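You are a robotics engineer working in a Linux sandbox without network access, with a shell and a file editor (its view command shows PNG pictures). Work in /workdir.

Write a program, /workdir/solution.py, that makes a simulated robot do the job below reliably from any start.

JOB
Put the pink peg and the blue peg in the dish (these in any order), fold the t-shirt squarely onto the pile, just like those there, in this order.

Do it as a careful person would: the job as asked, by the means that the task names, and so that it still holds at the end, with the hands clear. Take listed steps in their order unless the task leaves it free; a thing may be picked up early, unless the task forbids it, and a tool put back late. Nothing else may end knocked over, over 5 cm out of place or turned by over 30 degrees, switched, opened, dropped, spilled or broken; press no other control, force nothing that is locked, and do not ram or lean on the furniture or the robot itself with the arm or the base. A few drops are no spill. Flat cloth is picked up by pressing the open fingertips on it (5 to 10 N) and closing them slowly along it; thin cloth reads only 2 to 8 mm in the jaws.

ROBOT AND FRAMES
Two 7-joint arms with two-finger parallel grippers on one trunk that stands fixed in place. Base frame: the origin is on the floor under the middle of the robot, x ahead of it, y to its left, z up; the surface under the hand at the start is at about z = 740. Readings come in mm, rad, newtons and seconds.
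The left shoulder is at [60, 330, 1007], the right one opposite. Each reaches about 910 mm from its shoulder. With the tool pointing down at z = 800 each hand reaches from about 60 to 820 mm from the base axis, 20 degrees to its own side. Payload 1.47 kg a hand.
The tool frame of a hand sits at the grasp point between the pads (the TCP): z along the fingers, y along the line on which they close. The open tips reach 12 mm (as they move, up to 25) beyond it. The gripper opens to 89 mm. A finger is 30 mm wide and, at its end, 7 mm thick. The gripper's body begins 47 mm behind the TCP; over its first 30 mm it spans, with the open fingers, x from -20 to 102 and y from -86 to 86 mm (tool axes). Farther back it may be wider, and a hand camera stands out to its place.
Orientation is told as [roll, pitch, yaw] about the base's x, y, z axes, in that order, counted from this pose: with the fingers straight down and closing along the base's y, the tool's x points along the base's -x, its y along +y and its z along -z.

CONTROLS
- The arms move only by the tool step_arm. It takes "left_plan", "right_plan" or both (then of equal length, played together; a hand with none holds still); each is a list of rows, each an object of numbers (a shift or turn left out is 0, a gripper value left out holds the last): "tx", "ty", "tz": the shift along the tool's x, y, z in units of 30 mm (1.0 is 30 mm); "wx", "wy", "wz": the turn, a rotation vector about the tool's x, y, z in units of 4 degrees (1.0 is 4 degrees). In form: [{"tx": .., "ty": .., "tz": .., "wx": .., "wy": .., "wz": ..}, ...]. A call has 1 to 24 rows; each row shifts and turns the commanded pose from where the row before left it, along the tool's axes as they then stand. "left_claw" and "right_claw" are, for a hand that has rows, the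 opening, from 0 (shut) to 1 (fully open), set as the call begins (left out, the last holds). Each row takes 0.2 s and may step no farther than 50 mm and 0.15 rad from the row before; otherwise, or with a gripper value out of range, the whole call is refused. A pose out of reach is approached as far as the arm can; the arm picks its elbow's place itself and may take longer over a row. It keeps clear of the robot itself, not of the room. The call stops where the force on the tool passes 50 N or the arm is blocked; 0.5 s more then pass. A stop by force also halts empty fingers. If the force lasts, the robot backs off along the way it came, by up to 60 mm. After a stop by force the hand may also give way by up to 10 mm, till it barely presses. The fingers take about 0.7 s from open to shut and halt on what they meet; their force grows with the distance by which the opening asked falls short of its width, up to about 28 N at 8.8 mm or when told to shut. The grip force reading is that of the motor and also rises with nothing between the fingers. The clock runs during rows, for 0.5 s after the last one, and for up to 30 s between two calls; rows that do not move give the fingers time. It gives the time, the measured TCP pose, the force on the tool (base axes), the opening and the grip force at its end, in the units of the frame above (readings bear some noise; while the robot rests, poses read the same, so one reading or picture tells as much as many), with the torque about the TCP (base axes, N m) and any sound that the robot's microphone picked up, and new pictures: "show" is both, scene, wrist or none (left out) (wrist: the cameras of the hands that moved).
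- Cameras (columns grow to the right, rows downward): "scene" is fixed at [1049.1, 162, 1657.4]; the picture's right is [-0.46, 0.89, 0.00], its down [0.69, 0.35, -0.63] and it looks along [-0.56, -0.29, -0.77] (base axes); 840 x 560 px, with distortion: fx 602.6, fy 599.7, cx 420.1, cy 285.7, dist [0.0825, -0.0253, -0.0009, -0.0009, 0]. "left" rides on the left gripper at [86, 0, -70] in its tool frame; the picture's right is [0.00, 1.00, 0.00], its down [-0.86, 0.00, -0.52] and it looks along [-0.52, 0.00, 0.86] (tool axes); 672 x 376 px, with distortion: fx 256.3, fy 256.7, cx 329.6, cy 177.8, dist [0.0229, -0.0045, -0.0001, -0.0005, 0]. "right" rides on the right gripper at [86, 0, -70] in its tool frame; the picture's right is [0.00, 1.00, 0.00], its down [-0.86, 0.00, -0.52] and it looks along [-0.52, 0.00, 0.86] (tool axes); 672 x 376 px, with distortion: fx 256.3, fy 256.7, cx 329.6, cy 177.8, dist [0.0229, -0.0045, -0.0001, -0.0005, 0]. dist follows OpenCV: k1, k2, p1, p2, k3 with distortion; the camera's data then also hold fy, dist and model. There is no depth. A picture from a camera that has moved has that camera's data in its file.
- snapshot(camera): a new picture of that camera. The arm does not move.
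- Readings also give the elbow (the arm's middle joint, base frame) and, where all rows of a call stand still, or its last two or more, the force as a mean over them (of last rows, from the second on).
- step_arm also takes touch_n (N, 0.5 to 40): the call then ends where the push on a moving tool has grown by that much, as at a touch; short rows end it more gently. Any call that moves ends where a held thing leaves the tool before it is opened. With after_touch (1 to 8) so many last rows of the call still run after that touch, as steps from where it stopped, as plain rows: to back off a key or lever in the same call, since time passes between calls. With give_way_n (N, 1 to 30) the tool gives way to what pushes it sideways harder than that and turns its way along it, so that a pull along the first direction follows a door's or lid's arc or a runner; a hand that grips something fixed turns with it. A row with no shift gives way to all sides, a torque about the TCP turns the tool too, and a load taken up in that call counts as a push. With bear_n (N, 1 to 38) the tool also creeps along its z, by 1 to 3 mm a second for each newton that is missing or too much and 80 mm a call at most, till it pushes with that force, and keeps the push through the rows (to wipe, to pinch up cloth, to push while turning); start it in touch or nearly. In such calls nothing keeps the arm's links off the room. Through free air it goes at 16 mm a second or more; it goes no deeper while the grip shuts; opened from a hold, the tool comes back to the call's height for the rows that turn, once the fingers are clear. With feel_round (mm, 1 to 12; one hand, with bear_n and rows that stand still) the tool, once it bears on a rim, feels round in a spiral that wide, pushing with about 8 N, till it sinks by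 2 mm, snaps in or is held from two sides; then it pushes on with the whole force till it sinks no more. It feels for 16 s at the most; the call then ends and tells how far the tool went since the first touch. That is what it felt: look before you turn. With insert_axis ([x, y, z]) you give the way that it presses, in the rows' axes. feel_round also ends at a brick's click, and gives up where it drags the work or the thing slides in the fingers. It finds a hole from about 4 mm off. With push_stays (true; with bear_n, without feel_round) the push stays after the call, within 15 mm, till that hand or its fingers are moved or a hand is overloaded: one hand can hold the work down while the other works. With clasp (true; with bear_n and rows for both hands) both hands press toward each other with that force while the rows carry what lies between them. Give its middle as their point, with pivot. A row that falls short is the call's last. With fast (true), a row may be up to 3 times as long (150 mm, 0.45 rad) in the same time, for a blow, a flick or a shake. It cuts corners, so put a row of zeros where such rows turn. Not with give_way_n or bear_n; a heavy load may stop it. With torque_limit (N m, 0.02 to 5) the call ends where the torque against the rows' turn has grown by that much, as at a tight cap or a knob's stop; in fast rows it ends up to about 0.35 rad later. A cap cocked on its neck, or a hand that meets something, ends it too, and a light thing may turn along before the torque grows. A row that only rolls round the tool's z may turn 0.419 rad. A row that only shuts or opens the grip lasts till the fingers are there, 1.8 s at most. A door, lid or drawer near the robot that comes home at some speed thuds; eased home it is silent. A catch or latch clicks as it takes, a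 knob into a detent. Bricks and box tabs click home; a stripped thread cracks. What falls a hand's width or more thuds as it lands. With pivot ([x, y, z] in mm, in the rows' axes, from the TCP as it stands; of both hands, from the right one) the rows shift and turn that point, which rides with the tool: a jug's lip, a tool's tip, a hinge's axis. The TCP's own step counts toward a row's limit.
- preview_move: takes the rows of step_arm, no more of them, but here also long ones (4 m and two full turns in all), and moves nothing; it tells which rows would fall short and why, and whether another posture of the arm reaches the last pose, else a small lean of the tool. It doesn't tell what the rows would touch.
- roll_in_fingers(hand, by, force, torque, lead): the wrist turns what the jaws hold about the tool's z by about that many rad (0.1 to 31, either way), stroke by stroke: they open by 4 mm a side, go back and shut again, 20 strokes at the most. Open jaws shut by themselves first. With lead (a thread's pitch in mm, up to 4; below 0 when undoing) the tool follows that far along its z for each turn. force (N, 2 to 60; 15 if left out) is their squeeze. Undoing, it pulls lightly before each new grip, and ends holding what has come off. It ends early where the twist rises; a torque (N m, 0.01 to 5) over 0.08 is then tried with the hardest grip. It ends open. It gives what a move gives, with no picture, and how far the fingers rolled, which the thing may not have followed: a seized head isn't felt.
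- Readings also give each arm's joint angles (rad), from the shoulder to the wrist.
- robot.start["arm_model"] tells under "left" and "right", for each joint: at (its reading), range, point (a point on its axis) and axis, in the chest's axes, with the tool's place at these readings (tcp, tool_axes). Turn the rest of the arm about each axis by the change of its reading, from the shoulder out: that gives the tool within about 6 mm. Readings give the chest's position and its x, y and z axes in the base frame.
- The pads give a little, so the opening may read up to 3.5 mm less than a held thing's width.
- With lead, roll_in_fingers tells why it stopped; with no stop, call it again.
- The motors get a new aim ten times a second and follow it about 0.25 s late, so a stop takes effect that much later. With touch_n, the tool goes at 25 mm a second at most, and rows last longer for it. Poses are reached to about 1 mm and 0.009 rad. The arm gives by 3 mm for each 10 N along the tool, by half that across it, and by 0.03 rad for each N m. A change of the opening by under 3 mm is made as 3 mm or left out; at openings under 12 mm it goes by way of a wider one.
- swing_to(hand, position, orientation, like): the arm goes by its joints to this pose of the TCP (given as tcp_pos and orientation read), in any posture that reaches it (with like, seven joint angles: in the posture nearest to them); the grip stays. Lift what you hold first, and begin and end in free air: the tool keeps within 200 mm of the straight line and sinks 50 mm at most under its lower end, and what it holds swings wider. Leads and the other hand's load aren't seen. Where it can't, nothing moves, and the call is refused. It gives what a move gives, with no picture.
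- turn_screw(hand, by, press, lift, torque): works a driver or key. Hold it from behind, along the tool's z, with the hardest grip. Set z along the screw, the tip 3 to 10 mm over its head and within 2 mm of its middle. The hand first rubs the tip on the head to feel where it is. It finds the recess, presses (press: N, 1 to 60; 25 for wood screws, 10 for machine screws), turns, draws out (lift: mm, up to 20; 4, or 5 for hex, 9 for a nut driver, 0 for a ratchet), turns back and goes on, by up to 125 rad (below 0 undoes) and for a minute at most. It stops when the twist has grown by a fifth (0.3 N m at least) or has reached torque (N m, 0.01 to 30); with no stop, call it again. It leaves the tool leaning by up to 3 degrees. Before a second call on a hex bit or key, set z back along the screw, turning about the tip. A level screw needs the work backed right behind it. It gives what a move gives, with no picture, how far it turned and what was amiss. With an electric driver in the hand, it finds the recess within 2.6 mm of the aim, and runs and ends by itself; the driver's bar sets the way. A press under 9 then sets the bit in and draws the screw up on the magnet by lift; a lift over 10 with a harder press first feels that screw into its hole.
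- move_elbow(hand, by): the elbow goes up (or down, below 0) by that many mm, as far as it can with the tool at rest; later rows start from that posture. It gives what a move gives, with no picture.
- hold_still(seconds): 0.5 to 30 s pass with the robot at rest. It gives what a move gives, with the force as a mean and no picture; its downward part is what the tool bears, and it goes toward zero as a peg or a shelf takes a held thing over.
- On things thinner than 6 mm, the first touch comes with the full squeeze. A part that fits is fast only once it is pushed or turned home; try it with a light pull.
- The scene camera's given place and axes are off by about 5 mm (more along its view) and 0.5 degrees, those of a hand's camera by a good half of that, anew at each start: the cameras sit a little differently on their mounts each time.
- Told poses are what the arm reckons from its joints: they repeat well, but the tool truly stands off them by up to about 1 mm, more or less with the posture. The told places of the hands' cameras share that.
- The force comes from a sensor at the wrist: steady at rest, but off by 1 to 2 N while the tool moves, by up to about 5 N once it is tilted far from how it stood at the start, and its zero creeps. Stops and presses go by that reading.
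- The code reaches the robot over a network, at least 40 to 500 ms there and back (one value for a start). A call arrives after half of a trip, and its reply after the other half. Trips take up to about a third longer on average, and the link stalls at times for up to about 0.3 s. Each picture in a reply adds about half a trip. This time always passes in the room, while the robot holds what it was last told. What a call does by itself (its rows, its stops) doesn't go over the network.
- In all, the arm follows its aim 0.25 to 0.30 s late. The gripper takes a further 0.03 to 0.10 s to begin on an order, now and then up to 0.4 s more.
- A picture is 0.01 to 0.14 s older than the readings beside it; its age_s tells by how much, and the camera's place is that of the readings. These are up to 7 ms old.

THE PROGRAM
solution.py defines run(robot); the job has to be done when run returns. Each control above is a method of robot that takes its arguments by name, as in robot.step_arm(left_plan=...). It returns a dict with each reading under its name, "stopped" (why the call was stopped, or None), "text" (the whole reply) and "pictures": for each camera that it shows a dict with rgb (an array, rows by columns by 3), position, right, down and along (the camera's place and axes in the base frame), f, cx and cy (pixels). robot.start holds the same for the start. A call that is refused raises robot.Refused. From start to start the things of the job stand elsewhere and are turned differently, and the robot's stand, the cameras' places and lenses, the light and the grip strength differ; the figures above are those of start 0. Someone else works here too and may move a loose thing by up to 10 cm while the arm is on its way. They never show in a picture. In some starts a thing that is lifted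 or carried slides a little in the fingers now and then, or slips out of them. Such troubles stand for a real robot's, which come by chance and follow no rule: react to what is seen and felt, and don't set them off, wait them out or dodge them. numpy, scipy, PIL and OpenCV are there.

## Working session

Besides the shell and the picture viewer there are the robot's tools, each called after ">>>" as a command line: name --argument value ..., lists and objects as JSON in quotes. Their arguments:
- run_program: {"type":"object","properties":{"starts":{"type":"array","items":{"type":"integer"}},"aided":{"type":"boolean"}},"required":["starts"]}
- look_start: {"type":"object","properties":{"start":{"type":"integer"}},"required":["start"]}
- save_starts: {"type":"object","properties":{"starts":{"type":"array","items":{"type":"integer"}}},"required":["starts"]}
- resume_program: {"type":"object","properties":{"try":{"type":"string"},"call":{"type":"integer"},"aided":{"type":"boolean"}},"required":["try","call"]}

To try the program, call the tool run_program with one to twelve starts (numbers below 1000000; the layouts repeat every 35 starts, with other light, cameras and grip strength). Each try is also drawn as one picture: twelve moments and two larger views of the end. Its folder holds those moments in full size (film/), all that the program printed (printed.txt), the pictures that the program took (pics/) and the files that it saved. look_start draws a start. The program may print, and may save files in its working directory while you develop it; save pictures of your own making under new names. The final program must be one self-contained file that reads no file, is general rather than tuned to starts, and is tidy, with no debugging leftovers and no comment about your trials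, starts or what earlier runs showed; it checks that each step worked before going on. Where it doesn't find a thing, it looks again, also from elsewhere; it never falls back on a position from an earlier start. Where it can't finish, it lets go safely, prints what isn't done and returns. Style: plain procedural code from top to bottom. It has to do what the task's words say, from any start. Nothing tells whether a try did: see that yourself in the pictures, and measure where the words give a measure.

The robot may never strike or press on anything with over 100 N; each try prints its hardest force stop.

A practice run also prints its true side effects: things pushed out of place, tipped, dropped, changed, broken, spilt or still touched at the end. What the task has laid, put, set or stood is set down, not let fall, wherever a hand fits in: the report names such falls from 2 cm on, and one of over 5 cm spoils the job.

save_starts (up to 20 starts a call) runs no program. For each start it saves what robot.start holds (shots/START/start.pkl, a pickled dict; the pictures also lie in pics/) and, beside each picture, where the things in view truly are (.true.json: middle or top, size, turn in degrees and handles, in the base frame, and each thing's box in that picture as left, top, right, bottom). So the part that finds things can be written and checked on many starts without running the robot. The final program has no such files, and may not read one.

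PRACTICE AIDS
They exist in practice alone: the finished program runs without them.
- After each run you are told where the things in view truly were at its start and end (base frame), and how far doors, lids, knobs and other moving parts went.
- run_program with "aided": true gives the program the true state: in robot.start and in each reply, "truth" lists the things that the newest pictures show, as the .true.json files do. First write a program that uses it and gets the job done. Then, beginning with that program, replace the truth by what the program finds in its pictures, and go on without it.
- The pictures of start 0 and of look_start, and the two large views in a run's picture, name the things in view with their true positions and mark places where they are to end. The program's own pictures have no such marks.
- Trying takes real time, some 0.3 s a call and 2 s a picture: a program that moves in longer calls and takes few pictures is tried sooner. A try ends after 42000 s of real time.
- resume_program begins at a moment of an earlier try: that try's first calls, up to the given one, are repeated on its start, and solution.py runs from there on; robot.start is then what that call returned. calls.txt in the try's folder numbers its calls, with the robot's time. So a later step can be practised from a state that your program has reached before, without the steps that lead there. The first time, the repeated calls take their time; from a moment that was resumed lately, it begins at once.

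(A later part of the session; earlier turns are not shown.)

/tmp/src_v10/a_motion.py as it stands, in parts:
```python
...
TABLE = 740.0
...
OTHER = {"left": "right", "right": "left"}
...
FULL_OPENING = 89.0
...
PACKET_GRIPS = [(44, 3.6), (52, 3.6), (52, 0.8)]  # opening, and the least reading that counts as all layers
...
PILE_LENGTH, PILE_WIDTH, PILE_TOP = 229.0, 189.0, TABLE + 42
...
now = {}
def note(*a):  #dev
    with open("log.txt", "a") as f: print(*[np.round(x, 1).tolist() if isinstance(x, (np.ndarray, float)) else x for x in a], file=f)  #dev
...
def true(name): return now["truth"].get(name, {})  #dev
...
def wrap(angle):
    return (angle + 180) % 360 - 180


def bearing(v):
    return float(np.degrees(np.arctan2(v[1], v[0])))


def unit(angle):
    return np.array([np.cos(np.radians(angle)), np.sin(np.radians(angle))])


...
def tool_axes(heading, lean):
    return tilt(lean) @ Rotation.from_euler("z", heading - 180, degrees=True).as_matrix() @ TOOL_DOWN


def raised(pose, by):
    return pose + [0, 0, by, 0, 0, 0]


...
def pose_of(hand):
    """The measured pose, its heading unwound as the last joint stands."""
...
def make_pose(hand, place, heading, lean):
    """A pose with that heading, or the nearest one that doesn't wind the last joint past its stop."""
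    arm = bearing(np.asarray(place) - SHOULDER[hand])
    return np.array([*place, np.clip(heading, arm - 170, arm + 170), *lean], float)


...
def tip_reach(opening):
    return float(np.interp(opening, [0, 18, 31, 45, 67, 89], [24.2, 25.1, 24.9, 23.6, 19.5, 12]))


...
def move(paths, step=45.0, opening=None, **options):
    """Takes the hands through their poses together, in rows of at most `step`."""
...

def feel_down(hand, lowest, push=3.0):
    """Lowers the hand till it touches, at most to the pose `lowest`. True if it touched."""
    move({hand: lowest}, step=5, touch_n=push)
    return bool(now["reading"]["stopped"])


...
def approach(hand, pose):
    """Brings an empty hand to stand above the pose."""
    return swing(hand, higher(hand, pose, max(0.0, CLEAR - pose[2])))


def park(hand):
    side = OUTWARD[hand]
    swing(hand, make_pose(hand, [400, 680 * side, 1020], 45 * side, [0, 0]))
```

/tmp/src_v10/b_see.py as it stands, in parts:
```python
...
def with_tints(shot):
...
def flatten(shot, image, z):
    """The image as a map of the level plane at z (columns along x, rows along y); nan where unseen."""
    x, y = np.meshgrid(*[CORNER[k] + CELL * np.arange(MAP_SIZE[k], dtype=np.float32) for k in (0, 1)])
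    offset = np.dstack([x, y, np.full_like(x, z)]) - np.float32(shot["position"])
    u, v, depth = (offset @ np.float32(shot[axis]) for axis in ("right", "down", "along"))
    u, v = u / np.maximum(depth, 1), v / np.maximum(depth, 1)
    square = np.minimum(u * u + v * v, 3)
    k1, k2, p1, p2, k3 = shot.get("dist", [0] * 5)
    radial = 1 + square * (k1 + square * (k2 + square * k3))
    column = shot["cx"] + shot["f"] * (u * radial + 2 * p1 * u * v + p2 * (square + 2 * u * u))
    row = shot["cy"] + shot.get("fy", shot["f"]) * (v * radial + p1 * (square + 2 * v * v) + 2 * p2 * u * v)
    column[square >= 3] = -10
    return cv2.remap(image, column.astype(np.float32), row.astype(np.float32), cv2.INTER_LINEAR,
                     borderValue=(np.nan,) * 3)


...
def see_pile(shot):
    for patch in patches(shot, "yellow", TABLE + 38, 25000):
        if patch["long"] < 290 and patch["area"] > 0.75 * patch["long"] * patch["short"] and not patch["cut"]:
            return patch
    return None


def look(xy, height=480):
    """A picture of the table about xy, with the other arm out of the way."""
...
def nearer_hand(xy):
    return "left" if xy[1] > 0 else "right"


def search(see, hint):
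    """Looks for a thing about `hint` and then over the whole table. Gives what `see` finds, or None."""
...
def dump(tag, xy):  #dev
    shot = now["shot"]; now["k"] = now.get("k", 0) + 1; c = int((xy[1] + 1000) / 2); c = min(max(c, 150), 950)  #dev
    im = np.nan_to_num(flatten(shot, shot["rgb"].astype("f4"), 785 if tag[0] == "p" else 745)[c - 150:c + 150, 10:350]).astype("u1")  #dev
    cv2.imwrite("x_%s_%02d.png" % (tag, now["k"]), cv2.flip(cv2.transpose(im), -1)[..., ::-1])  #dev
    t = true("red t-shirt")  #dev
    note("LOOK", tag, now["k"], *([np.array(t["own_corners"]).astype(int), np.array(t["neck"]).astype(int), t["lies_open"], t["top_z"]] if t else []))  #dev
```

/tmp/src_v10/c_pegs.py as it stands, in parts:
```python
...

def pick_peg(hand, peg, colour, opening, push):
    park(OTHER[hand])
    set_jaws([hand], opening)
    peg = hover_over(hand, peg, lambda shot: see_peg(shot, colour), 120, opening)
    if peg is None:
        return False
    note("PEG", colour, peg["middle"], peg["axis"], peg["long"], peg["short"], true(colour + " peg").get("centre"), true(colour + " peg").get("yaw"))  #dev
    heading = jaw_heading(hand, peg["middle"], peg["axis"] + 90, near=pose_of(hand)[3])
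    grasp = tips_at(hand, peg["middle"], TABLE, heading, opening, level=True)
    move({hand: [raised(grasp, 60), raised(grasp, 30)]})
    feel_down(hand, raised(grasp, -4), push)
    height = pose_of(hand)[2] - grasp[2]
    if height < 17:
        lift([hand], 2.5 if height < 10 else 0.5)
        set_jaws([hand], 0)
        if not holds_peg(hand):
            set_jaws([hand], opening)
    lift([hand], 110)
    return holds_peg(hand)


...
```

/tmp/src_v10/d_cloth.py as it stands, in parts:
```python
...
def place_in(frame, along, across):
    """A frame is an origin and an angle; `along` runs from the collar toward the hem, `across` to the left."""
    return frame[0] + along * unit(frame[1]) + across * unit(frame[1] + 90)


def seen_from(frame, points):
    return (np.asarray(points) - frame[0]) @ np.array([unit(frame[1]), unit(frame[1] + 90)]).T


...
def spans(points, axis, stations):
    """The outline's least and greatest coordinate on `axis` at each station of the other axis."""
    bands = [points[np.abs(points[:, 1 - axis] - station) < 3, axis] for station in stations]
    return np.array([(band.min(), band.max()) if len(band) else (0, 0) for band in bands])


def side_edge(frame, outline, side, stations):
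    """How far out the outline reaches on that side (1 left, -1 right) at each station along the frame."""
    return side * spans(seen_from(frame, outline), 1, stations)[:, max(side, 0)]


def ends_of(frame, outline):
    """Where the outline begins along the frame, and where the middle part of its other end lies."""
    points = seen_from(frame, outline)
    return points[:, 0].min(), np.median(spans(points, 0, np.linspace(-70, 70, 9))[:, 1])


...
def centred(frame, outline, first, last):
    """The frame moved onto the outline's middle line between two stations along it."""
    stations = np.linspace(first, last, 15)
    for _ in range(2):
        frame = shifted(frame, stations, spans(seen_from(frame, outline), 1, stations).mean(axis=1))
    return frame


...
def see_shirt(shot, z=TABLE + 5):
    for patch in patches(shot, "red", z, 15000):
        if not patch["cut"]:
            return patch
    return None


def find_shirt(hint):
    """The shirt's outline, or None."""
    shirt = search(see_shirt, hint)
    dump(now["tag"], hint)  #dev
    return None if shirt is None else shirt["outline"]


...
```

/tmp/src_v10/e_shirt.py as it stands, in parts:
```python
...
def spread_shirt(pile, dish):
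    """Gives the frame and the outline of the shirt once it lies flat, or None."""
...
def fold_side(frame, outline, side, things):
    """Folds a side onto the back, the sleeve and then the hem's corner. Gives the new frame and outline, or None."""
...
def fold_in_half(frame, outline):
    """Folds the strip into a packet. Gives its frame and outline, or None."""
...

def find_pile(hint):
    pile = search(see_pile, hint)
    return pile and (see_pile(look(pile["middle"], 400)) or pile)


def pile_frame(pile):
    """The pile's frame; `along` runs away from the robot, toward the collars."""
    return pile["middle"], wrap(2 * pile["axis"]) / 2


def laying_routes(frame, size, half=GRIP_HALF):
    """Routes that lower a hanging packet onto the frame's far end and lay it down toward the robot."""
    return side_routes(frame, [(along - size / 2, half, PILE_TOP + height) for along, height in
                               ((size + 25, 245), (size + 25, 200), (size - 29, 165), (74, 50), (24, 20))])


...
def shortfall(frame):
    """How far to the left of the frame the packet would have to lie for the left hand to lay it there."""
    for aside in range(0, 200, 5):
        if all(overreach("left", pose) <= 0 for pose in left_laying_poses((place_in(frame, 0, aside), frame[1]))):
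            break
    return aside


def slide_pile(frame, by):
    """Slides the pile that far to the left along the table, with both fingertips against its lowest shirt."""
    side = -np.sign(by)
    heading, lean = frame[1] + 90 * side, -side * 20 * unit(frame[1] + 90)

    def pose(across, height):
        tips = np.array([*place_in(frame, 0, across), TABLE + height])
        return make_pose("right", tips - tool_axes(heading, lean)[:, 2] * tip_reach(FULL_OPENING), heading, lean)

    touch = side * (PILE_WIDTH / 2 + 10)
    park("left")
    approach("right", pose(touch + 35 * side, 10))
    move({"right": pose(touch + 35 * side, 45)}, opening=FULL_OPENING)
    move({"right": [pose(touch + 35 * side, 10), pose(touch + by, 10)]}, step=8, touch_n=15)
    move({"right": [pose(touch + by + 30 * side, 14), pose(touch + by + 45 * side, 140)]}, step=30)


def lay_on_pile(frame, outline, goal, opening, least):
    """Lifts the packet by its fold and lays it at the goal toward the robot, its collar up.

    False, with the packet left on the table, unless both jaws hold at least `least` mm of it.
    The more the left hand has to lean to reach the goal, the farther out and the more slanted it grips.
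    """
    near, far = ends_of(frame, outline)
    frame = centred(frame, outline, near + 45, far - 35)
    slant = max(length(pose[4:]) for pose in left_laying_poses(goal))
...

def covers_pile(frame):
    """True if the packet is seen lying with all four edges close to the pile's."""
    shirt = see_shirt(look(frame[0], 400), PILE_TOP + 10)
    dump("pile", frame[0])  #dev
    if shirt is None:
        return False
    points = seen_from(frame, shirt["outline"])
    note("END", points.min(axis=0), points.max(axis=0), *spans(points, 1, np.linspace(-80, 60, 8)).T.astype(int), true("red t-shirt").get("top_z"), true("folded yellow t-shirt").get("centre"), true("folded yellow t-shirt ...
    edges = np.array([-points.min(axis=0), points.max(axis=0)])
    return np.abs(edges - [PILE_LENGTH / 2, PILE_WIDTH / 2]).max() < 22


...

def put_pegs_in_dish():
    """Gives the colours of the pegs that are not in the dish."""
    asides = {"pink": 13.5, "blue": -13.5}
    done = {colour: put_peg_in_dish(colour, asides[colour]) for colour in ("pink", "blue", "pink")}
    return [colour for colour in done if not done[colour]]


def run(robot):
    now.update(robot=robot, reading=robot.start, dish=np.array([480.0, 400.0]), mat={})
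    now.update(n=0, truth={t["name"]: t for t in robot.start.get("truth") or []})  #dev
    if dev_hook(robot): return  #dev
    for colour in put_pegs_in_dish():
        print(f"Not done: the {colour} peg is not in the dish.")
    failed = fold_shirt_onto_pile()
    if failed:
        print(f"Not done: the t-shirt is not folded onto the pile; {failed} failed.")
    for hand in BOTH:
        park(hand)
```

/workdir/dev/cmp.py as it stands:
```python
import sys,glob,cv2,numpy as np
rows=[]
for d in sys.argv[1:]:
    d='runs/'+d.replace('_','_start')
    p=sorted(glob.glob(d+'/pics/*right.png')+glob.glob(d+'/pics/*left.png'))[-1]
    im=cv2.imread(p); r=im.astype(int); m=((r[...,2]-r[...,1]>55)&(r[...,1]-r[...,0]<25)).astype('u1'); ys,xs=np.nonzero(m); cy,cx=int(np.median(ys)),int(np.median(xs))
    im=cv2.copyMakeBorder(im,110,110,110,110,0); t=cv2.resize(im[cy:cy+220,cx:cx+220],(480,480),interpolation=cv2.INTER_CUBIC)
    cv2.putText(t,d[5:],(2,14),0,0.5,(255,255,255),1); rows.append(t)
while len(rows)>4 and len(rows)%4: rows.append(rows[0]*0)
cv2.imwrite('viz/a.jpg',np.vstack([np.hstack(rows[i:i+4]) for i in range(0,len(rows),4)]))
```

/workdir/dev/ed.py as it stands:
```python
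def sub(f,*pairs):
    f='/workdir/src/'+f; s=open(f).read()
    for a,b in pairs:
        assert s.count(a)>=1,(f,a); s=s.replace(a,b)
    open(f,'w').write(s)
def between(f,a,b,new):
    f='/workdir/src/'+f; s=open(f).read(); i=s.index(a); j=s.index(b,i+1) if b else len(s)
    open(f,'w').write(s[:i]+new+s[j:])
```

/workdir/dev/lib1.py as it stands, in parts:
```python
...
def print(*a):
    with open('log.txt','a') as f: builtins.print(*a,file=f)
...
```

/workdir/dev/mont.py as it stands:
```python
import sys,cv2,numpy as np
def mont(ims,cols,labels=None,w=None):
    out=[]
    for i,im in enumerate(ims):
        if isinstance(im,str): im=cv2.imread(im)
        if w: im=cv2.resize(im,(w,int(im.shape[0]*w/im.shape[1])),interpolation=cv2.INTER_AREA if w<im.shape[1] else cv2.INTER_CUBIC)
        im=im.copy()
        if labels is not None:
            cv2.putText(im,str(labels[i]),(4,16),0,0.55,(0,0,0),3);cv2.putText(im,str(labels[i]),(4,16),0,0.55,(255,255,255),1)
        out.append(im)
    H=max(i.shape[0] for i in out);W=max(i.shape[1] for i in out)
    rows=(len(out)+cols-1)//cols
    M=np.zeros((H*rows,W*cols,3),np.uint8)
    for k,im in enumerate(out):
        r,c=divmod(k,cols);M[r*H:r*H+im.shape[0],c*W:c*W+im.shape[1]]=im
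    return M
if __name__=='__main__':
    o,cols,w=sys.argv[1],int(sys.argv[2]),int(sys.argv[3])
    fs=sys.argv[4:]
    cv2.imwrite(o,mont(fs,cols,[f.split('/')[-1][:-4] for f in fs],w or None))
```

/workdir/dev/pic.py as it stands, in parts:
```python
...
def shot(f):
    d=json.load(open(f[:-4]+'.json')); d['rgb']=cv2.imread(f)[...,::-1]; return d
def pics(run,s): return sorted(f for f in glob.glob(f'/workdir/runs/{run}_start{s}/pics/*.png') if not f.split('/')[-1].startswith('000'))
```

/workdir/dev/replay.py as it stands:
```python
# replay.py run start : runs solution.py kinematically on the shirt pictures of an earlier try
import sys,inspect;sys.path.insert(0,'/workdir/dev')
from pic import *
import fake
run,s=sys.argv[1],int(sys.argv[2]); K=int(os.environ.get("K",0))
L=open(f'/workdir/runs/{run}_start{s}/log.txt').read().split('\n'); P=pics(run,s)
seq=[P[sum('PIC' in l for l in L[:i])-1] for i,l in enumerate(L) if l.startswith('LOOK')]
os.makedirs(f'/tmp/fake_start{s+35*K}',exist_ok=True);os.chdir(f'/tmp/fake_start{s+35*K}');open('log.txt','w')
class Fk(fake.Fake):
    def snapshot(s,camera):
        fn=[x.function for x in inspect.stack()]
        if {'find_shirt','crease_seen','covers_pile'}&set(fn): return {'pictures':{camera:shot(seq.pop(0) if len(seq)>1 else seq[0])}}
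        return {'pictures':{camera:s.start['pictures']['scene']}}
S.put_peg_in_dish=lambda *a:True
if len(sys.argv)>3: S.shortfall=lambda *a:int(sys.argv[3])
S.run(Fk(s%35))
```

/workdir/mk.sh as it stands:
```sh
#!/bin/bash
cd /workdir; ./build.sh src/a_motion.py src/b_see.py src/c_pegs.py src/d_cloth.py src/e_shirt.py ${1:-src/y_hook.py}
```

View /workdir/viz/a.jpg

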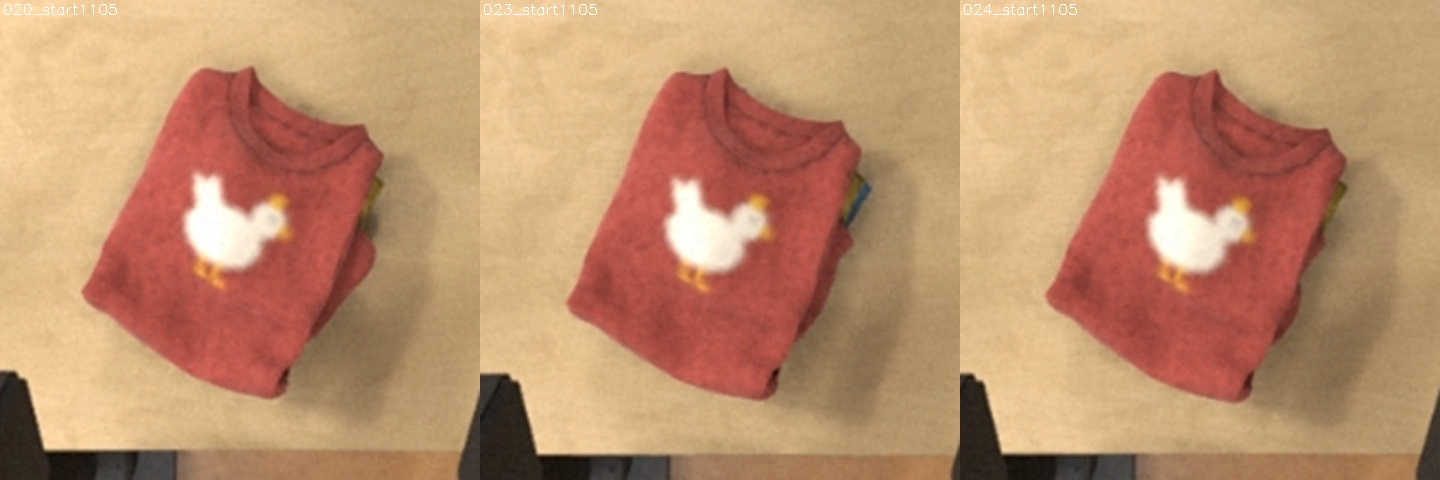

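```bash
cd /workdir; cat dev/pic.py; cat dev/endv.py; cat > dev/stick.py <<'EOF'
import sys,re;sys.path.insert(0,'/workdir/dev')
from pic import *
import glob
for run in sys.argv[1:]:
  for d in sorted(glob.glob(f'/workdir/runs/{run}_start*')):
    s=int(d.split('start')[-1]); L=open(d+'/log.txt').read().split('\n'); P=pics(run,s)
    ii=[i for i,l in enumerate(L) if l.startswith('LOOK pile')]
    pk=[l for l in L if l.startswith('PACKET')]
    if not ii or not pk: continue
    g=[float(x) for x in re.findall(r'-?\d+\.?\d*',pk[0].split('PILE')[1])]; fr=(np.array(g[:2]),g[2])
    sh=S.with_tints(shot(P[sum('PIC' in l for l in L[:ii[0]])-1])); o=S.see_shirt(sh,S.PILE_TOP+10)['outline']
    own=S.centred(fr,o,-80,70); st=np.arange(-85,91,5); out=[]
    for side in (1,-1):
        e=S.side_edge(own,o,side,st); out.append('%3d/%3d/%3d +%2d @%3d'%(np.percentile(e,25),np.median(e),e.max(),e.max()-np.median(e),st[e.argmax()])+('*' if e.max()-np.median(e)>8 else ' '))
    print(run,s,'off %3d %4.1f'%(S.seen_from(fr,own[0])[1],own[1]-fr[1]),' L',out[0],' R',out[1])
EOF
python dev/stick.py 016 018 019 020
```

```text
import sys,json,glob,os,cv2,numpy as np
sys.path.insert(0,'/workdir');sys.path.insert(0,'/workdir/dev')
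import solution as S
def shot(f):
    d=json.load(open(f[:-4]+'.json')); d['rgb']=cv2.imread(f)[...,::-1]; return d
def pics(run,s): return sorted(f for f in glob.glob(f'/workdir/runs/{run}_start{s}/pics/*.png') if not f.split('/')[-1].startswith('000'))
import sys,glob,json;sys.path.insert(0,'/workdir/dev')
from mont import *
run=sys.argv[1]; ims=[];lab=[]
for s in sys.argv[2:]:
    fs=sorted(glob.glob(f'/workdir/runs/{run}_start{s}/pics/*.png'))
    im=cv2.imread(fs[-1]); m=(im[...,2].astype(int)-im[...,1]>55)&(im[...,2].astype(int)-im[...,0]>55)&(im[...,0].astype(int)-im[...,1]>-22)
    ys,xs=np.nonzero(m); cx,cy=int(np.median(xs)),int(np.median(ys))
    im=cv2.copyMakeBorder(im,120,120,120,120,0)[cy+20:cy+220,cx+20:cx+220]
    ims.append(cv2.resize(im,None,fx=2.4,fy=2.4,interpolation=cv2.INTER_CUBIC));lab.append(s)
cv2.imwrite('/workdir/viz/a.jpg',mont(ims,4,lab,360))
016 701 off   0 -0.4  L  90/ 91/ 93 + 2 @  5   R  89/ 90/ 93 + 2 @ 10 
016 710 off  -2 -0.1  L  90/ 92/ 93 + 1 @ 50   R  90/ 90/ 93 + 2 @ 40 
016 722 off   0 -1.4  L  87/ 89/ 91 + 1 @-65   R  88/ 90/ 91 + 1 @  0 
016 738 off  -4 -1.0  L  84/ 86/ 90 + 3 @ 35   R  83/ 86/ 89 + 3 @  5 
016 746 off  -1  0.5  L  85/ 87/ 88 + 1 @-80   R  86/ 86/ 88 + 1 @  0 
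016 762 off   4  3.4  L  84/ 92/103 +10 @ 30*  R  91/ 94/102 + 7 @ 40 
016 776 off   5  0.5  L  90/ 92/ 95 + 3 @ 40   R  91/ 92/ 95 + 2 @ 45 
016 785 off  -3 -0.7  L  88/ 92/ 95 + 2 @ 15   R  90/ 92/ 93 + 1 @ 30 
016 798 off  -3 -1.8  L  90/ 91/ 95 + 3 @ 45   R  90/ 91/ 93 + 2 @  5 
016 822 off   0  1.3  L  90/ 91/ 95 + 3 @ 45   R  89/ 92/ 96 + 3 @ -5 
016 826 off  13  2.2  L  92/ 95/ 97 + 2 @ 40   R  91/ 94/100 + 6 @ 40 
016 838 off   0 -3.0  L  92/ 94/ 97 + 2 @ 30   R  92/ 94/ 97 + 3 @ 35 
018 738 off  -6  0.5  L  89/ 90/ 92 + 1 @ 30   R  89/ 90/ 93 + 2 @ 10 
018 762 off  -2 -1.1  L  89/ 91/ 95 + 4 @ 35   R  89/ 91/ 95 + 4 @ 20 
018 910 off   8  1.6  L  94/ 95/104 + 9 @ 45*  R  96/ 97/ 99 + 2 @ 65 
018 918 off  -2  0.6  L  86/ 88/ 91 + 2 @-30   R  87/ 89/ 91 + 1 @-25 
018 919 off  -8 -0.2  L  96/ 99/103 + 4 @  5   R  96/ 99/102 + 2 @ 15 
018 924 off   0  0.5  L  93/ 94/100 + 5 @ 65   R  91/ 96/ 99 + 3 @ 55 
018 928 off  -2 -0.1  L  88/ 89/ 90 + 1 @ 15   R  87/ 89/ 90 + 1 @ 20 
018 933 off   2 -1.4  L  86/ 87/ 92 + 4 @ 35   R  85/ 87/ 92 + 5 @ 40 
018 935 off  -2  2.8  L  98/102/107 + 4 @ 50   R  91/101/112 +11 @ -5*
018 939 off   0 -2.9  L  93/ 95/ 98 + 3 @ 45   R  93/ 96/ 99 + 3 @ 45 
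018 940 off  -6 -3.6  L  85/ 89/ 92 + 2 @-75   R  87/ 90/ 93 + 3 @-85 
018 944 off   1  1.0  L  94/ 96/ 98 + 2 @ 40   R  94/ 95/ 99 + 4 @ 35 
019 1015 off   5  1.3  L  92/ 94/ 96 + 2 @ 50   R  93/ 96/ 98 + 2 @ 20 
019 1023 off  -3 -0.2  L  92/ 95/ 99 + 3 @ 45   R  92/ 94/100 + 6 @ 40 
019 1032 off   1  4.2  L  87/ 90/ 97 + 6 @ 15   R  89/ 92/ 94 + 2 @ 80 
019 1048 off  -4 -3.5  L 100/105/112 + 6 @ 70   R 100/103/114 +11 @  5*
019 1053 off  -6 -1.3  L  85/ 86/ 89 + 2 @ 40   R  86/ 86/ 88 + 1 @ 50 
019 1059 off  -2 -0.9  L  87/ 89/ 92 + 3 @ 15   R  88/ 89/ 91 + 1 @-35 
019 1060 off   0  4.2  L  89/ 91/ 95 + 4 @-20   R  90/ 92/ 94 + 1 @-35 
019 1064 off  -5 -0.4  L  90/ 94/ 99 + 5 @ 10   R  92/ 93/ 97 + 3 @ 45 
019 1075 off  -3  3.2  L  89/ 91/101 + 9 @ 40*  R  86/ 93/ 96 + 3 @ 45 
019 1077 off   4  3.7  L  89/ 91/ 97 + 5 @ 30   R  90/ 91/ 95 + 3 @ 20 
019 1080 off  -2  3.8  L  92/ 93/ 94 + 1 @ 45   R  90/ 92/ 95 + 2 @ 50 
019 1081 off  -1  1.9  L  89/ 90/ 97 + 7 @-85   R  89/ 90/ 92 + 2 @ 35 
020 1089 off  -1 -0.7  L  86/ 88/ 93 + 4 @-85   R  86/ 89/ 93 + 3 @-70 
020 1092 off  -1 -1.9  L  85/ 87/ 97 +10 @ 30*  R  85/ 88/ 90 + 2 @-35 
020 1098 off   0  1.5  L  90/ 91/ 95 + 4 @-80   R  89/ 90/ 92 + 2 @-55 
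020 1105 off  -6 -3.8  L  93/ 94/100 + 6 @ 55   R  88/ 92/103 +10 @ 20*
020 1122 off  -1  0.5  L  90/ 91/ 94 + 2 @-25   R  91/ 92/ 94 + 1 @-25 
020 1125 off   7  3.6  L  86/ 89/ 94 + 5 @ 15   R  86/ 88/ 92 + 3 @ 50 
020 1132 off  11  1.7  L  90/ 93/ 97 + 4 @ 40   R  90/ 93/ 96 + 2 @ 30 
020 1136 off   0  0.9  L  89/ 94/ 99 + 4 @ 50   R  90/ 92/ 99 + 6 @ 60 
020 1139 off -37 -1.0  L  83/ 87/ 91 + 4 @ -5   R  84/ 86/ 89 + 3 @ 45 
020 1144 off   2  0.2  L  90/ 93/100 + 7 @ 60   R  90/ 95/ 98 + 2 @ 40 
020 1146 off   2  1.0  L  87/ 89/ 92 + 3 @ 75   R  88/ 89/ 92 + 3 @ 45 
020 1152 off  -2  0.0  L  88/ 89/ 92 + 3 @ 45   R  87/ 90/ 92 + 1 @ -5 
```

```bash
cd /workdir; cat > /tmp/e11.py <<'EOF'
from ed import *
between('e_shirt.py','def find_pile(','def laying_routes(','''def find_pile(hint):
    pile = search(see_pile, hint)
    return pile and (see_pile(look(pile["middle"], 400)) or pile)


def pile_frame(hint):
    """The pile's frame, or None; `along` runs away from the robot, toward the collars."""
    pile = find_pile(hint)
    return pile and (pile["middle"], wrap(2 * pile["axis"]) / 2)


''')
between('e_shirt.py','def slide_pile(','def lay_on_pile(','''def push(hand, begin, end, z, heading, slant, opening):
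    """Comes down at `begin` and pushes on to `end` with the fingertips at the height z, slanted that way."""
    way = unit(bearing(end - begin))
    fingers = tool_axes(heading, slant * way)[:, 2] * tip_reach(opening)
    first, last = (make_pose(hand, [*xy, z] - fingers, heading, slant * way) for xy in (begin, end))
    park(OTHER[hand])
    if approach(hand, first) and move({hand: raised(first, 35)}, opening=opening):
        move({hand: [first, last]}, step=8, touch_n=15)
        move({hand: [pose_of(hand) + [*(-back * way), up, 0, 0, 0] for back, up in ((30, 4), (45, 130))]}, step=30)


def slide_pile(frame, by):
    """Slides the pile that far to the left along the table, with both fingertips against its lowest shirt."""
    side = -np.sign(by)
    touch = side * (PILE_WIDTH / 2 + 10)
    push("right", place_in(frame, 0, touch + 35 * side), place_in(frame, 0, touch + by), TABLE + 10,
         frame[1] + 90 * side, 20, FULL_OPENING)


''')
between('e_shirt.py','def covers_pile(','def put_pegs_in_dish(','''def see_packet(frame):
    """The shirt as it lies on the pile, or None."""
    packet = see_shirt(look(frame[0], 400), PILE_TOP + 10)
    dump("pile", frame[0])  #dev
    if packet: points = seen_from(frame, packet["outline"]); note("END", points.min(axis=0), points.max(axis=0), *spans(points, 1, np.linspace(-80, 60, 8)).T.astype(int), true("red t-shirt").get("top_z"), true("folded yellow t-shirt").get("centre"), true("folded yellow t-shirt").get("yaw"))  #dev
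    return packet


def worst_bulge(frame, outline):
    """How far the packet stands out of its sides at most: that distance, the side, and the place in the side's line."""
    frame, stations, bulges = centred(frame, outline, -80, 70), np.arange(-70, 81, 5), []
    for side in (1, -1):
        edge = side_edge(frame, outline, side, stations)
        along = stations[edge > edge.max() - 2].mean()
        bulges.append((edge.max() - np.median(edge), side, place_in(frame, along, side * np.median(edge))))
    note("BULGE", *bulges[0], *bulges[1])  #dev
    return max(bulges, key=lambda bulge: bulge[0])


def tidy_packet(frame):
    """Tucks in what sticks out at the packet's sides. True if it then lies squarely on the pile."""
    for tucks_left in (3, 2, 1, 0):
        packet = see_packet(frame)
        if packet is None:
            return False
        edges = np.outer([-1, 1], [1, 1]) * np.percentile(seen_from(frame, packet["outline"]), [0, 100], axis=0)
        misfit = np.abs(edges - [PILE_LENGTH / 2, PILE_WIDTH / 2]).max()
        bulge, side, place = worst_bulge(frame, packet["outline"])
        if bulge < 7 or misfit > 45 or not tucks_left:
            return bulge < 15 and misfit < 25
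        out = side * unit(frame[1] + 90)
        push(nearer_hand(place + 130 * out), place + (bulge + 35) * out, place - 10 * out, PILE_TOP + 5, frame[1], 30, 0)


def slide_back(frame, home):
    """True once the pile, with the packet on it, stands at `home` again."""
    for slides_left in (3, 2, 1, 0):
        astray = seen_from(frame, home[0])[1]
        if astray > -20 or not slides_left:
            return astray > -40
        slide_pile(frame, astray)
        packet = see_packet((place_in(frame, 0, astray), frame[1]))
        if packet is None:
            return False
        frame = packet["middle"], frame[1]


def put_on_pile(frame, outline, hint):
    """Gives None when done, else the step that failed. A pile out of the left hand's reach is slid nearer and back."""
    home = goal = pile_frame(hint)
    for _ in range(2):
        if goal and shortfall(goal) > 15:
            room = seen_from(goal, outline)[:, 1].min() - PILE_WIDTH / 2 - 30
            by = np.clip(room, shortfall(goal) + 10, shortfall(goal) + 60)
            slide_pile(goal, by)
            goal = pile_frame(place_in(goal, 0, by))
    if goal is None:
        return "finding the pile"
    for opening, least in PACKET_GRIPS:
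        if outline is None or lay_on_pile(frame, outline, goal, opening, least):
            break
        outline = find_shirt(place_in(frame, -80, 0))
    neat, back = tidy_packet(goal), slide_back(goal, home)
    if not neat:
        return "laying it squarely on the pile"
    return None if back else "sliding the pile back to its place"


def fold_shirt_onto_pile():
    """Gives None when done, else the step that failed."""
    dish, pile = search(see_dish, now["dish"]), find_pile((480, -400))
    if pile is None or dish is None:
        return "finding the pile and the dish"
    shirt = spread_shirt(pile, dish)
    if shirt is None:
        return "spreading it"
    for side in (-1, 1):
        shirt = fold_side(*shirt, side, (pile, dish))
        if shirt is None:
            return "folding its sides in"
    shirt = fold_in_half(*shirt)
    if shirt is None:
        return "folding it in half"
    return put_on_pile(*shirt, pile["middle"])


''')
sub('e_shirt.py',('''        edges = np.outer([-1, 1], [1, 1]) * np.percentile(seen_from(frame, packet["outline"]), [0, 100], axis=0)
        misfit = np.abs(edges - [PILE_LENGTH / 2, PILE_WIDTH / 2]).max()
''','''        points = seen_from(frame, packet["outline"])
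        misfit = np.abs(np.array([-points.min(axis=0), points.max(axis=0)]) - [PILE_LENGTH / 2, PILE_WIDTH / 2]).max()
'''),('Not done: the t-shirt is not folded onto the pile; {failed} failed.','Not done with the t-shirt: {failed} failed.'))
sub('c_pegs.py',('def pick_peg(hand, peg, colour, opening, push):','def pick_peg(hand, peg, colour, opening, force):'),('raised(grasp, -4), push)','raised(grasp, -4), force)'))
sub('a_motion.py',('def feel_down(hand, lowest, push=3.0):','def feel_down(hand, lowest, force=3.0):'),('touch_n=push)','touch_n=force)'),
('''    """Lowers the hand till it touches, at most to the pose `lowest`. True if it touched."""
    move({hand: lowest}, step=5, touch_n=force)
    return bool(now["reading"]["stopped"])''','''    """Lowers the hand till it touches, at most to the pose `lowest`."""
    move({hand: lowest}, step=5, touch_n=force)'''))
EOF
PYTHONPATH=dev python /tmp/e11.py; grep -n "feel_down" src/*.py | grep -v z_; cat > src/z_tuck.py <<'EOF'
def dev_hook(robot):
    goal = np.array([427.4, -370.2]), -26.6
    print(tidy_packet(goal))
    park("right")
    return True
EOF
sed -i "s/'covers_pile'/'see_packet'/" dev/replay.py; ./mk.sh;  for s in 1053 1064 1075; do K=0 python dev/replay.py 019 $s; tail -12 /tmp/fake_start$s/log.txt | grep -v -E "swin|snap|LOOK" | cut -c1-150; done; ./mk.sh src/z_tuck.py
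```

```text
src/a_motion.py:233:def feel_down(hand, lowest, force=3.0):
src/c_pegs.py:37:    feel_down(hand, raised(grasp, -4), force)
src/c_pegs.py:64:    feel_down(hand, raised(floor, -4))
src/d_cloth.py:32:        feel_down(hand, raised(pose, -6))
built
#141 step t=120.2 real=0 l [318, -406, 828, 87, -1, -26] F[0.0, 0.0, 0.0] w4 r [313, -528, 828, -93, 1, 17] F[0.0, 0.0, 0.0] w4  
#142 step t=120.9 real=0 l [318, -406, 828, 87, -1, -26] F[0.0, 0.0, 0.0] w44.0 r [313, -528, 828, -93, 1, 17] F[0.0, 0.0, 0.0] w44.0  
#143 step t=122.4 real=0 l [293, -405, 947, 87, -1, -26] F[0.0, 0.0, 0.0] w44.0 r [287, -526, 947, -93, 1, 17] F[0.0, 0.0, 0.0] w44.0  
#146 step t=123.1 real=0 r [333, -478, 1140, 0, 31, 0] F[0.0, 0.0, 0.0] w89.0  
END [-127.2, -106.3] [104.4, 72.7] [-101, -100, -103, -102, -103, -104, -105, -102] [72, 69, 70, 71, 70, 71, 70, 67] 851.0 [384.0, -492.0, 771.0] -95.
BULGE 2.2 1 [410.2, -408.9] 1.5 -1 [398.4, -582.6]
Not done with the t-shirt: laying it squarely on the pile failed.
#169 step t=150.9 real=0 l [281, -505, 821, 79, 5, -64] F[0.0, 0.0, 0.0] w4 r [261, -636, 828, -101, 3, 17] F[0.0, 0.0, 0.0] w4  
#170 step t=151.6 real=0 l [281, -505, 821, 79, 5, -64] F[0.0, 0.0, 0.0] w44.0 r [261, -636, 828, -101, 3, 17] F[0.0, 0.0, 0.0] w44.0  
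#171 step t=153.1 real=0 l [256, -500, 940, 79, 5, -64] F[0.0, 0.0, 0.0] w44.0 r [236, -631, 947, -101, 3, 17] F[0.0, 0.0, 0.0] w44.0  
#174 step t=153.8 real=0 r [292, -600, 1140, 0, 31, 0] F[0.0, 0.0, 0.0] w89.0  
END [-115.7, 49.0] [124.2, 246.0] [55, 53, 53, 51, 50, 49, 48, 52] [233, 237, 240, 241, 245, 244, 241, 238] 851.0 [352.0, -591.0, 771.0] -103.0
BULGE 4.8 1 [409.8, -364.9] 3.0 -1 [396.4, -555.1]
#157 step t=128.3 real=0 l [425, -42, 843, -10, -5, -30] F[0.0, 0.0, 0.0] w4  
#158 step t=131.2 real=0 l [415, -94, 808, -10, -5, -30] F[0.0, 0.0, 0.0] w4  
#159 step t=133.1 real=0 l [423, -50, 938, -10, -5, -30] F[0.0, 0.0, 0.0] w4  
END [-122.5, -115.9] [106.9, 81.9] [-109, -112, -114, -115, -115, -115, -114, -110] [64, 69, 71, 70, 71, 81, 81, 72] 851.0 [354.0, -176.0, 771.0] -102
BULGE 7.7 1 [414.6, -96.4] 3.9 -1 [390.1, -280.8]
built
```

>>> resume_program --try "020_start1105" --call 206 --aided true

```text
start 1105: the program ran to its end; ended at 363 s after 9 calls; force stops 0; side effects: none; picture: runs/025_start1105/film.png
truly, at the start (base frame, mm): pink peg middle [398.0, 335.0, 754.0], turned 83.0 degrees; line dish top [579.0, 305.0, 744.0], turned -94.0 degrees; blue peg middle [329.0, 344.0, 754.0], turned 83.0 degrees; red t-shirt middle [735.0, -440.0, 772.0], its own corners (two of the hem, then the upper outer ends) [[661.0, -469.0, 741.0], [728.0, -439.0, 741.0], [813.0, -518.0, 741.0], [659.0, -384.0, 741.0]], the middle of its top edge [822.0, -435.0, 745.0], 21% lying open; wooden mat middle [364.0, 340.0, 743.0], turned 83.0 degrees; folded yellow t-shirt middle [430.0, -371.0, 771.0], turned -117.0 degrees; dish middle [579.0, 305.0, 760.0], turned -94.0 degrees; folded blue t-shirt middle [439.0, -368.0, 750.0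], turned -120.0 degrees
truly, at the end (base frame, mm): pink peg middle [564.0, 310.0, 752.0], turned 86.0 degrees; line dish top [579.0, 305.0, 744.0], turned -94.0 degrees; blue peg middle [594.0, 306.0, 752.0], turned 87.0 degrees; red t-shirt middle [412.0, -361.0, 796.0], its own corners (two of the hem, then the upper outer ends) [[475.0, -375.0, 788.0], [429.0, -465.0, 795.0], [397.0, -400.0, 787.0], [457.0, -324.0, 793.0]], the middle of its top edge [525.0, -418.0, 783.0], 29% lying open; folded yellow t-shirt middle [430.0, -371.0, 771.0], turned -117.0 degrees; folded blue t-shirt middle [439.0, -368.0, 750.0], turned -120.0 degrees; wooden mat middle [364.0, 340.0, 743.0], turned 83.0 degrees
True
```

```bash
cd /workdir; cat runs/025_start1105/log.txt | grep -v -E "swin|snap|LOOK"| cut -c1-200; rm -f viz/a.jpg; python dev/cmp.py 020_1105 025_1105
```

```text
END [-123.0, -112.2] [118.5, 89.0] [-90, -93, -98, -102, -106, -112, -104, -83] [87, 88, 88, 88, 87, 87, 89, 89] 824.0 [430.0, -371.0, 771.0] -117.0
BULGE 6.1 1 [524.5, -325.8] 8.3 -1 [394.8, -469.6]
#3 step t=349.9 real=1 r [370, -519, 843, -26, 13, 27] F[-1.0, -0.4, -1.1] w0.0  
#4 step t=354.8 real=32 r [394, -472, 807, -27, 13, 27] F[-1.4, -0.7, -1.4] w0.0  
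#5 step t=356.8 real=13 r [373, -513, 938, -27, 13, 26] F[-1.2, -0.2, -1.6] w0.0  
#7 step t=359.8 real=2 r [363, -370, 1140, 0, 31, 0] F[-0.9, -1.0, -1.5] w88.8  
END [-123.9, -103.3] [118.5, 89.0] [-90, -93, -99, -100, -96, -99, -99, -83] [87, 88, 88, 88, 87, 88, 89, 89] 824.0 [430.0, -371.0, 771.0] -117.0
BULGE 0.9 1 [471.3, -293.6] 6.3 -1 [390.3, -460.1]
```

View /workdir/viz/a.jpg

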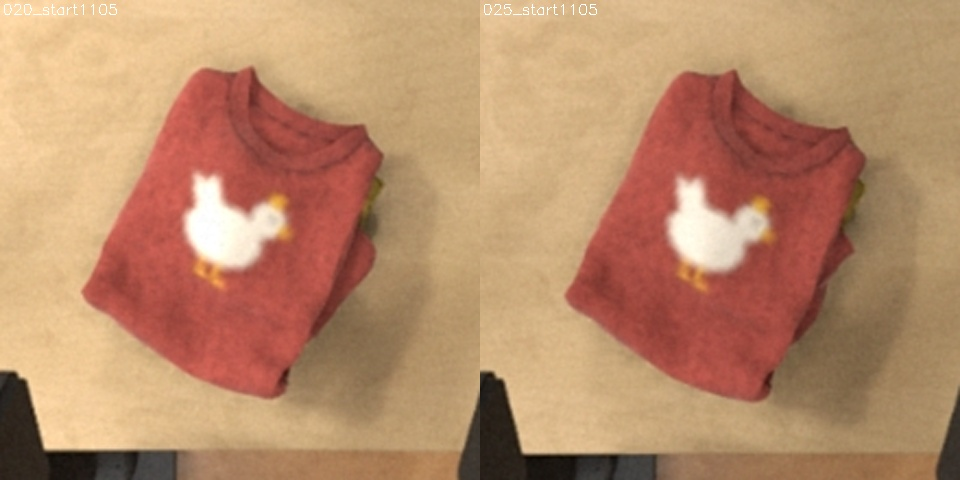

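```bash
cd /workdir; ./mk.sh; cat > dev/stick.py <<'EOF'
import sys,re;sys.path.insert(0,'/workdir/dev')
from pic import *
import glob
tiles=[]
for run in sys.argv[1:]:
  for d in sorted(glob.glob(f'/workdir/runs/{run}_start*')):
    s=int(d.split('start')[-1]); L=open(d+'/log.txt').read().split('\n'); P=pics(run,s)
    ii=[i for i,l in enumerate(L) if l.startswith('LOOK pile')]
    pk=[l for l in L if l.startswith('PACKET')]
    if not ii or not pk: continue
    g=[float(x) for x in re.findall(r'-?\d+\.?\d*',pk[0].split('PILE')[1])]; fr=(np.array(g[:2]),g[2])
    sh=S.with_tints(shot(P[sum('PIC' in l for l in L[:ii[0]])-1])); o=S.see_shirt(sh,S.PILE_TOP+10)['outline']
    pts=S.seen_from(fr,o); mid=(pts[:,0].min()+pts[:,0].max())/2; st=mid+np.arange(-90,76,5); out=[]; worst=0
    for side in (1,-1):
        e=S.side_edge(fr,o,side,st); ch=np.linspace(e[:3].min(),e[-4:].min(),len(e)); b=e-ch; worst=max(worst,b.max())
        out.append('%3d..%3d +%2d @%3d'%(ch[0],ch[-1],b.max(),st[b.argmax()])+('*' if b.max()>10 else ' '))
    print(run,s,' L',out[0],' R',out[1])
    if worst>8:
        c=sh; al,ac=np.meshgrid(np.arange(140,-130,-1.0),np.arange(130,-130,-1.0),indexing='ij')
        Pp=np.dstack([fr[0][0]+al*np.cos(np.radians(fr[1]))-ac*np.sin(np.radians(fr[1])),fr[0][1]+al*np.sin(np.radians(fr[1]))+ac*np.cos(np.radians(fr[1])),al*0+792])-c['position']
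        u,v,dd=(Pp@np.array(c[x]) for x in ('right','down','along')); u/=dd; v/=dd; r2=u*u+v*v; k1,k2=c['dist'][:2]; rad=1+r2*(k1+r2*k2)
        im=cv2.remap(np.ascontiguousarray(c['rgb']),(c['cx']+c['f']*u*rad).astype('f4'),(c['cy']+c['fy']*v*rad).astype('f4'),cv2.INTER_CUBIC)
        cv2.putText(im,f'{s} +{worst:.0f}',(2,12),0,0.45,(0,0,0),1); tiles.append(im[...,::-1])
while len(tiles)%6: tiles.append(tiles[0]*0)
cv2.imwrite('/workdir/viz/a.jpg',np.vstack([np.hstack(tiles[i:i+6]) for i in range(0,len(tiles),6)]))
EOF
rm -f viz/a.jpg; python dev/stick.py 016 018 019 020 | awk '{printf "%s%s", $0, (NR%2?"   |  ":"\n")}'
```

```text
built
016 701  L  91.. 87 + 4 @  6   R  90.. 87 + 4 @ 36    |  016 710  L  85.. 87 + 3 @-27   R  90.. 92 + 4 @ 37 
016 722  L  91.. 81 + 5 @ 21   R  88.. 81 + 7 @ 21    |  016 738  L  87.. 74 + 8 @ 39   R  85.. 84 + 9 @  4 
016 746  L  86.. 82 + 4 @ 40   R  85.. 84 + 4 @  5    |  016 762  L  84.. 84 +25 @ 26*  R  85.. 88 + 6 @ 46 
016 776  L  91.. 98 + 4 @ 19   R  82.. 88 + 3 @-25    |  016 785  L  84.. 84 + 7 @  9   R  88.. 94 + 5 @-25 
016 798  L  87.. 85 + 4 @ 46   R  86.. 96 + 4 @  1    |  016 822  L  84.. 92 + 6 @ 35   R  85.. 87 + 8 @ -4 
016 826  L  86..109 +13 @-47*  R  75.. 78 + 7 @ 42    |  016 838  L  90.. 90 + 4 @-16   R  83.. 98 + 5 @ 13 
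018 738  L  83.. 82 + 3 @ 27   R  94.. 94 + 5 @  7    |  018 762  L  91.. 87 + 4 @ 40   R  81.. 93 + 8 @ 15 
018 910  L  99..103 +10 @ 43*  R  85.. 88 + 3 @-26    |  018 918  L  86.. 81 + 4 @ 40   R  90.. 85 + 5 @-19 
018 919  L  87.. 86 + 8 @ 11   R  97..104 + 8 @-23    |  018 924  L  87..100 + 4 @-33   R  87.. 96 + 3 @ 46 
018 928  L  85.. 83 + 3 @ 15   R  88.. 88 + 4 @ 20    |  018 933  L  90.. 90 + 3 @ 39   R  81.. 89 + 3 @ 34 
018 935  L  88..103 + 6 @ 21   R  90.. 84 +27 @  1*   |  018 939  L  95.. 93 + 1 @ 54   R  88.. 98 + 6 @ 39 
018 940  L  90.. 70 + 6 @ 14   R  94.. 95 + 2 @-15    |  018 944  L  94..100 + 2 @ 22   R  94.. 90 + 6 @ 37 
019 1015  L  94..102 + 3 @ 27   R  86.. 87 + 6 @  7    |  019 1023  L  85.. 92 + 4 @ 36   R  95.. 97 + 7 @ 41 
019 1032  L  81.. 94 +10 @ 10*  R  90.. 87 + 2 @-14    |  019 1048  L  93..102 + 3 @ 16   R  83..112 +22 @ -8*
019 1053  L  80.. 78 + 3 @ 39   R  89.. 91 + 4 @ 49    |  019 1059  L  87.. 81 + 5 @ 19   R  87.. 90 + 4 @-35 
019 1060  L  83.. 90 + 8 @ 23   R  94.. 84 + 5 @-36    |  019 1064  L  83.. 82 +11 @ 14*  R  94.. 98 + 5 @ 34 
019 1075  L  80.. 89 +13 @ 35*  R  93.. 84 +11 @ 50*   |  019 1077  L  87.. 98 + 8 @ 21   R  88.. 82 + 5 @ 26 
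019 1080  L  78.. 95 + 4 @-51   R  96.. 91 + 2 @-11    |  019 1081  L  91.. 88 + 2 @ 44   R  93.. 85 + 4 @ 39 
020 1089  L  90.. 79 + 3 @ 26   R  92.. 82 + 7 @ 21    |  020 1092  L  87.. 73 +17 @ 31*  R  83.. 88 + 5 @-38 
020 1098  L  94.. 90 + 1 @ 21   R  89.. 80 + 7 @ 26    |  020 1105  L  87.. 89 + 1 @-61   R  89.. 82 +26 @ 23*
020 1122  L  90.. 87 + 4 @ 43   R  93.. 87 + 4 @-16    |  020 1125  L  88.. 97 + 9 @  7   R  81.. 76 + 4 @ 32 
020 1132  L  96..105 + 7 @ 37   R  76.. 80 + 4 @ 32    |  020 1136  L  84.. 96 + 6 @ 15   R  88.. 95 + 3 @ 60 
020 1139  L  50.. 46 + 5 @  1   R 119..124 + 5 @ 41    |  020 1144  L  84.. 99 + 5 @ 62   R  82.. 94 + 6 @ 17 
020 1146  L  87.. 95 + 2 @ 38   R  85.. 86 + 3 @ 48    |  020 1152  L  83.. 86 + 4 @  6   R  86.. 87 + 7 @ -3 
```

View /workdir/viz/a.jpg

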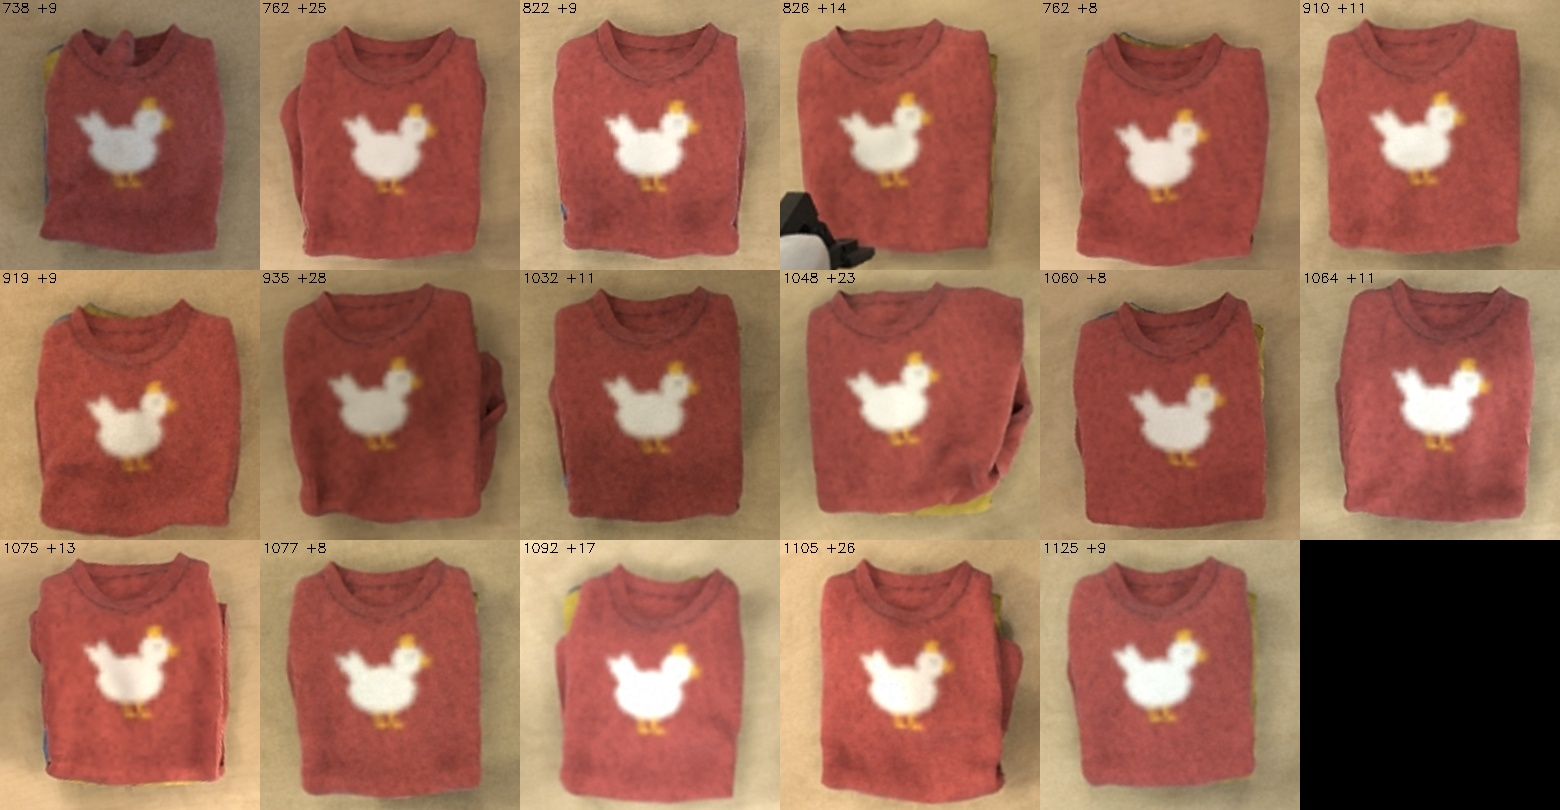

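```bash
cd /workdir; cat > /tmp/e12.py <<'EOF'
from ed import *
between('e_shirt.py','def worst_bulge(','def tidy_packet(','''def worst_bulge(frame, outline):
    """What stands out most from the lines between the packet's corners: how far, on which side, and where on that line."""
    stations, bulges = np.mean(ends_of(frame, outline)) + np.arange(-80, 86, 5), []
    for side in (1, -1):
        edge = side_edge(frame, outline, side, stations)
        line = np.linspace(edge[:3].min(), edge[-4:].min(), len(edge))
        peak = edge - line > (edge - line).max() - 3
        bulges.append(((edge - line).max(), side, place_in(frame, stations[peak].mean(), side * line[peak].mean())))
    note("BULGE", *bulges[0], *bulges[1])  #dev
    return max(bulges, key=lambda bulge: bulge[0])


''')
sub('e_shirt.py',('''    stations, bulges = np.mean(ends_of(frame, outline)) + np.arange(-80, 86, 5), []
''','''    stations, bulges = seen_from(frame, outline)[:, 0].min() + np.arange(27, 193, 5), []
'''),('bulge < 7 or','bulge < 11 or'),('place - 10 * out','place - 8 * out'))
EOF
PYTHONPATH=dev python /tmp/e12.py; ./mk.sh src/z_tuck.py
```

```text
built
```

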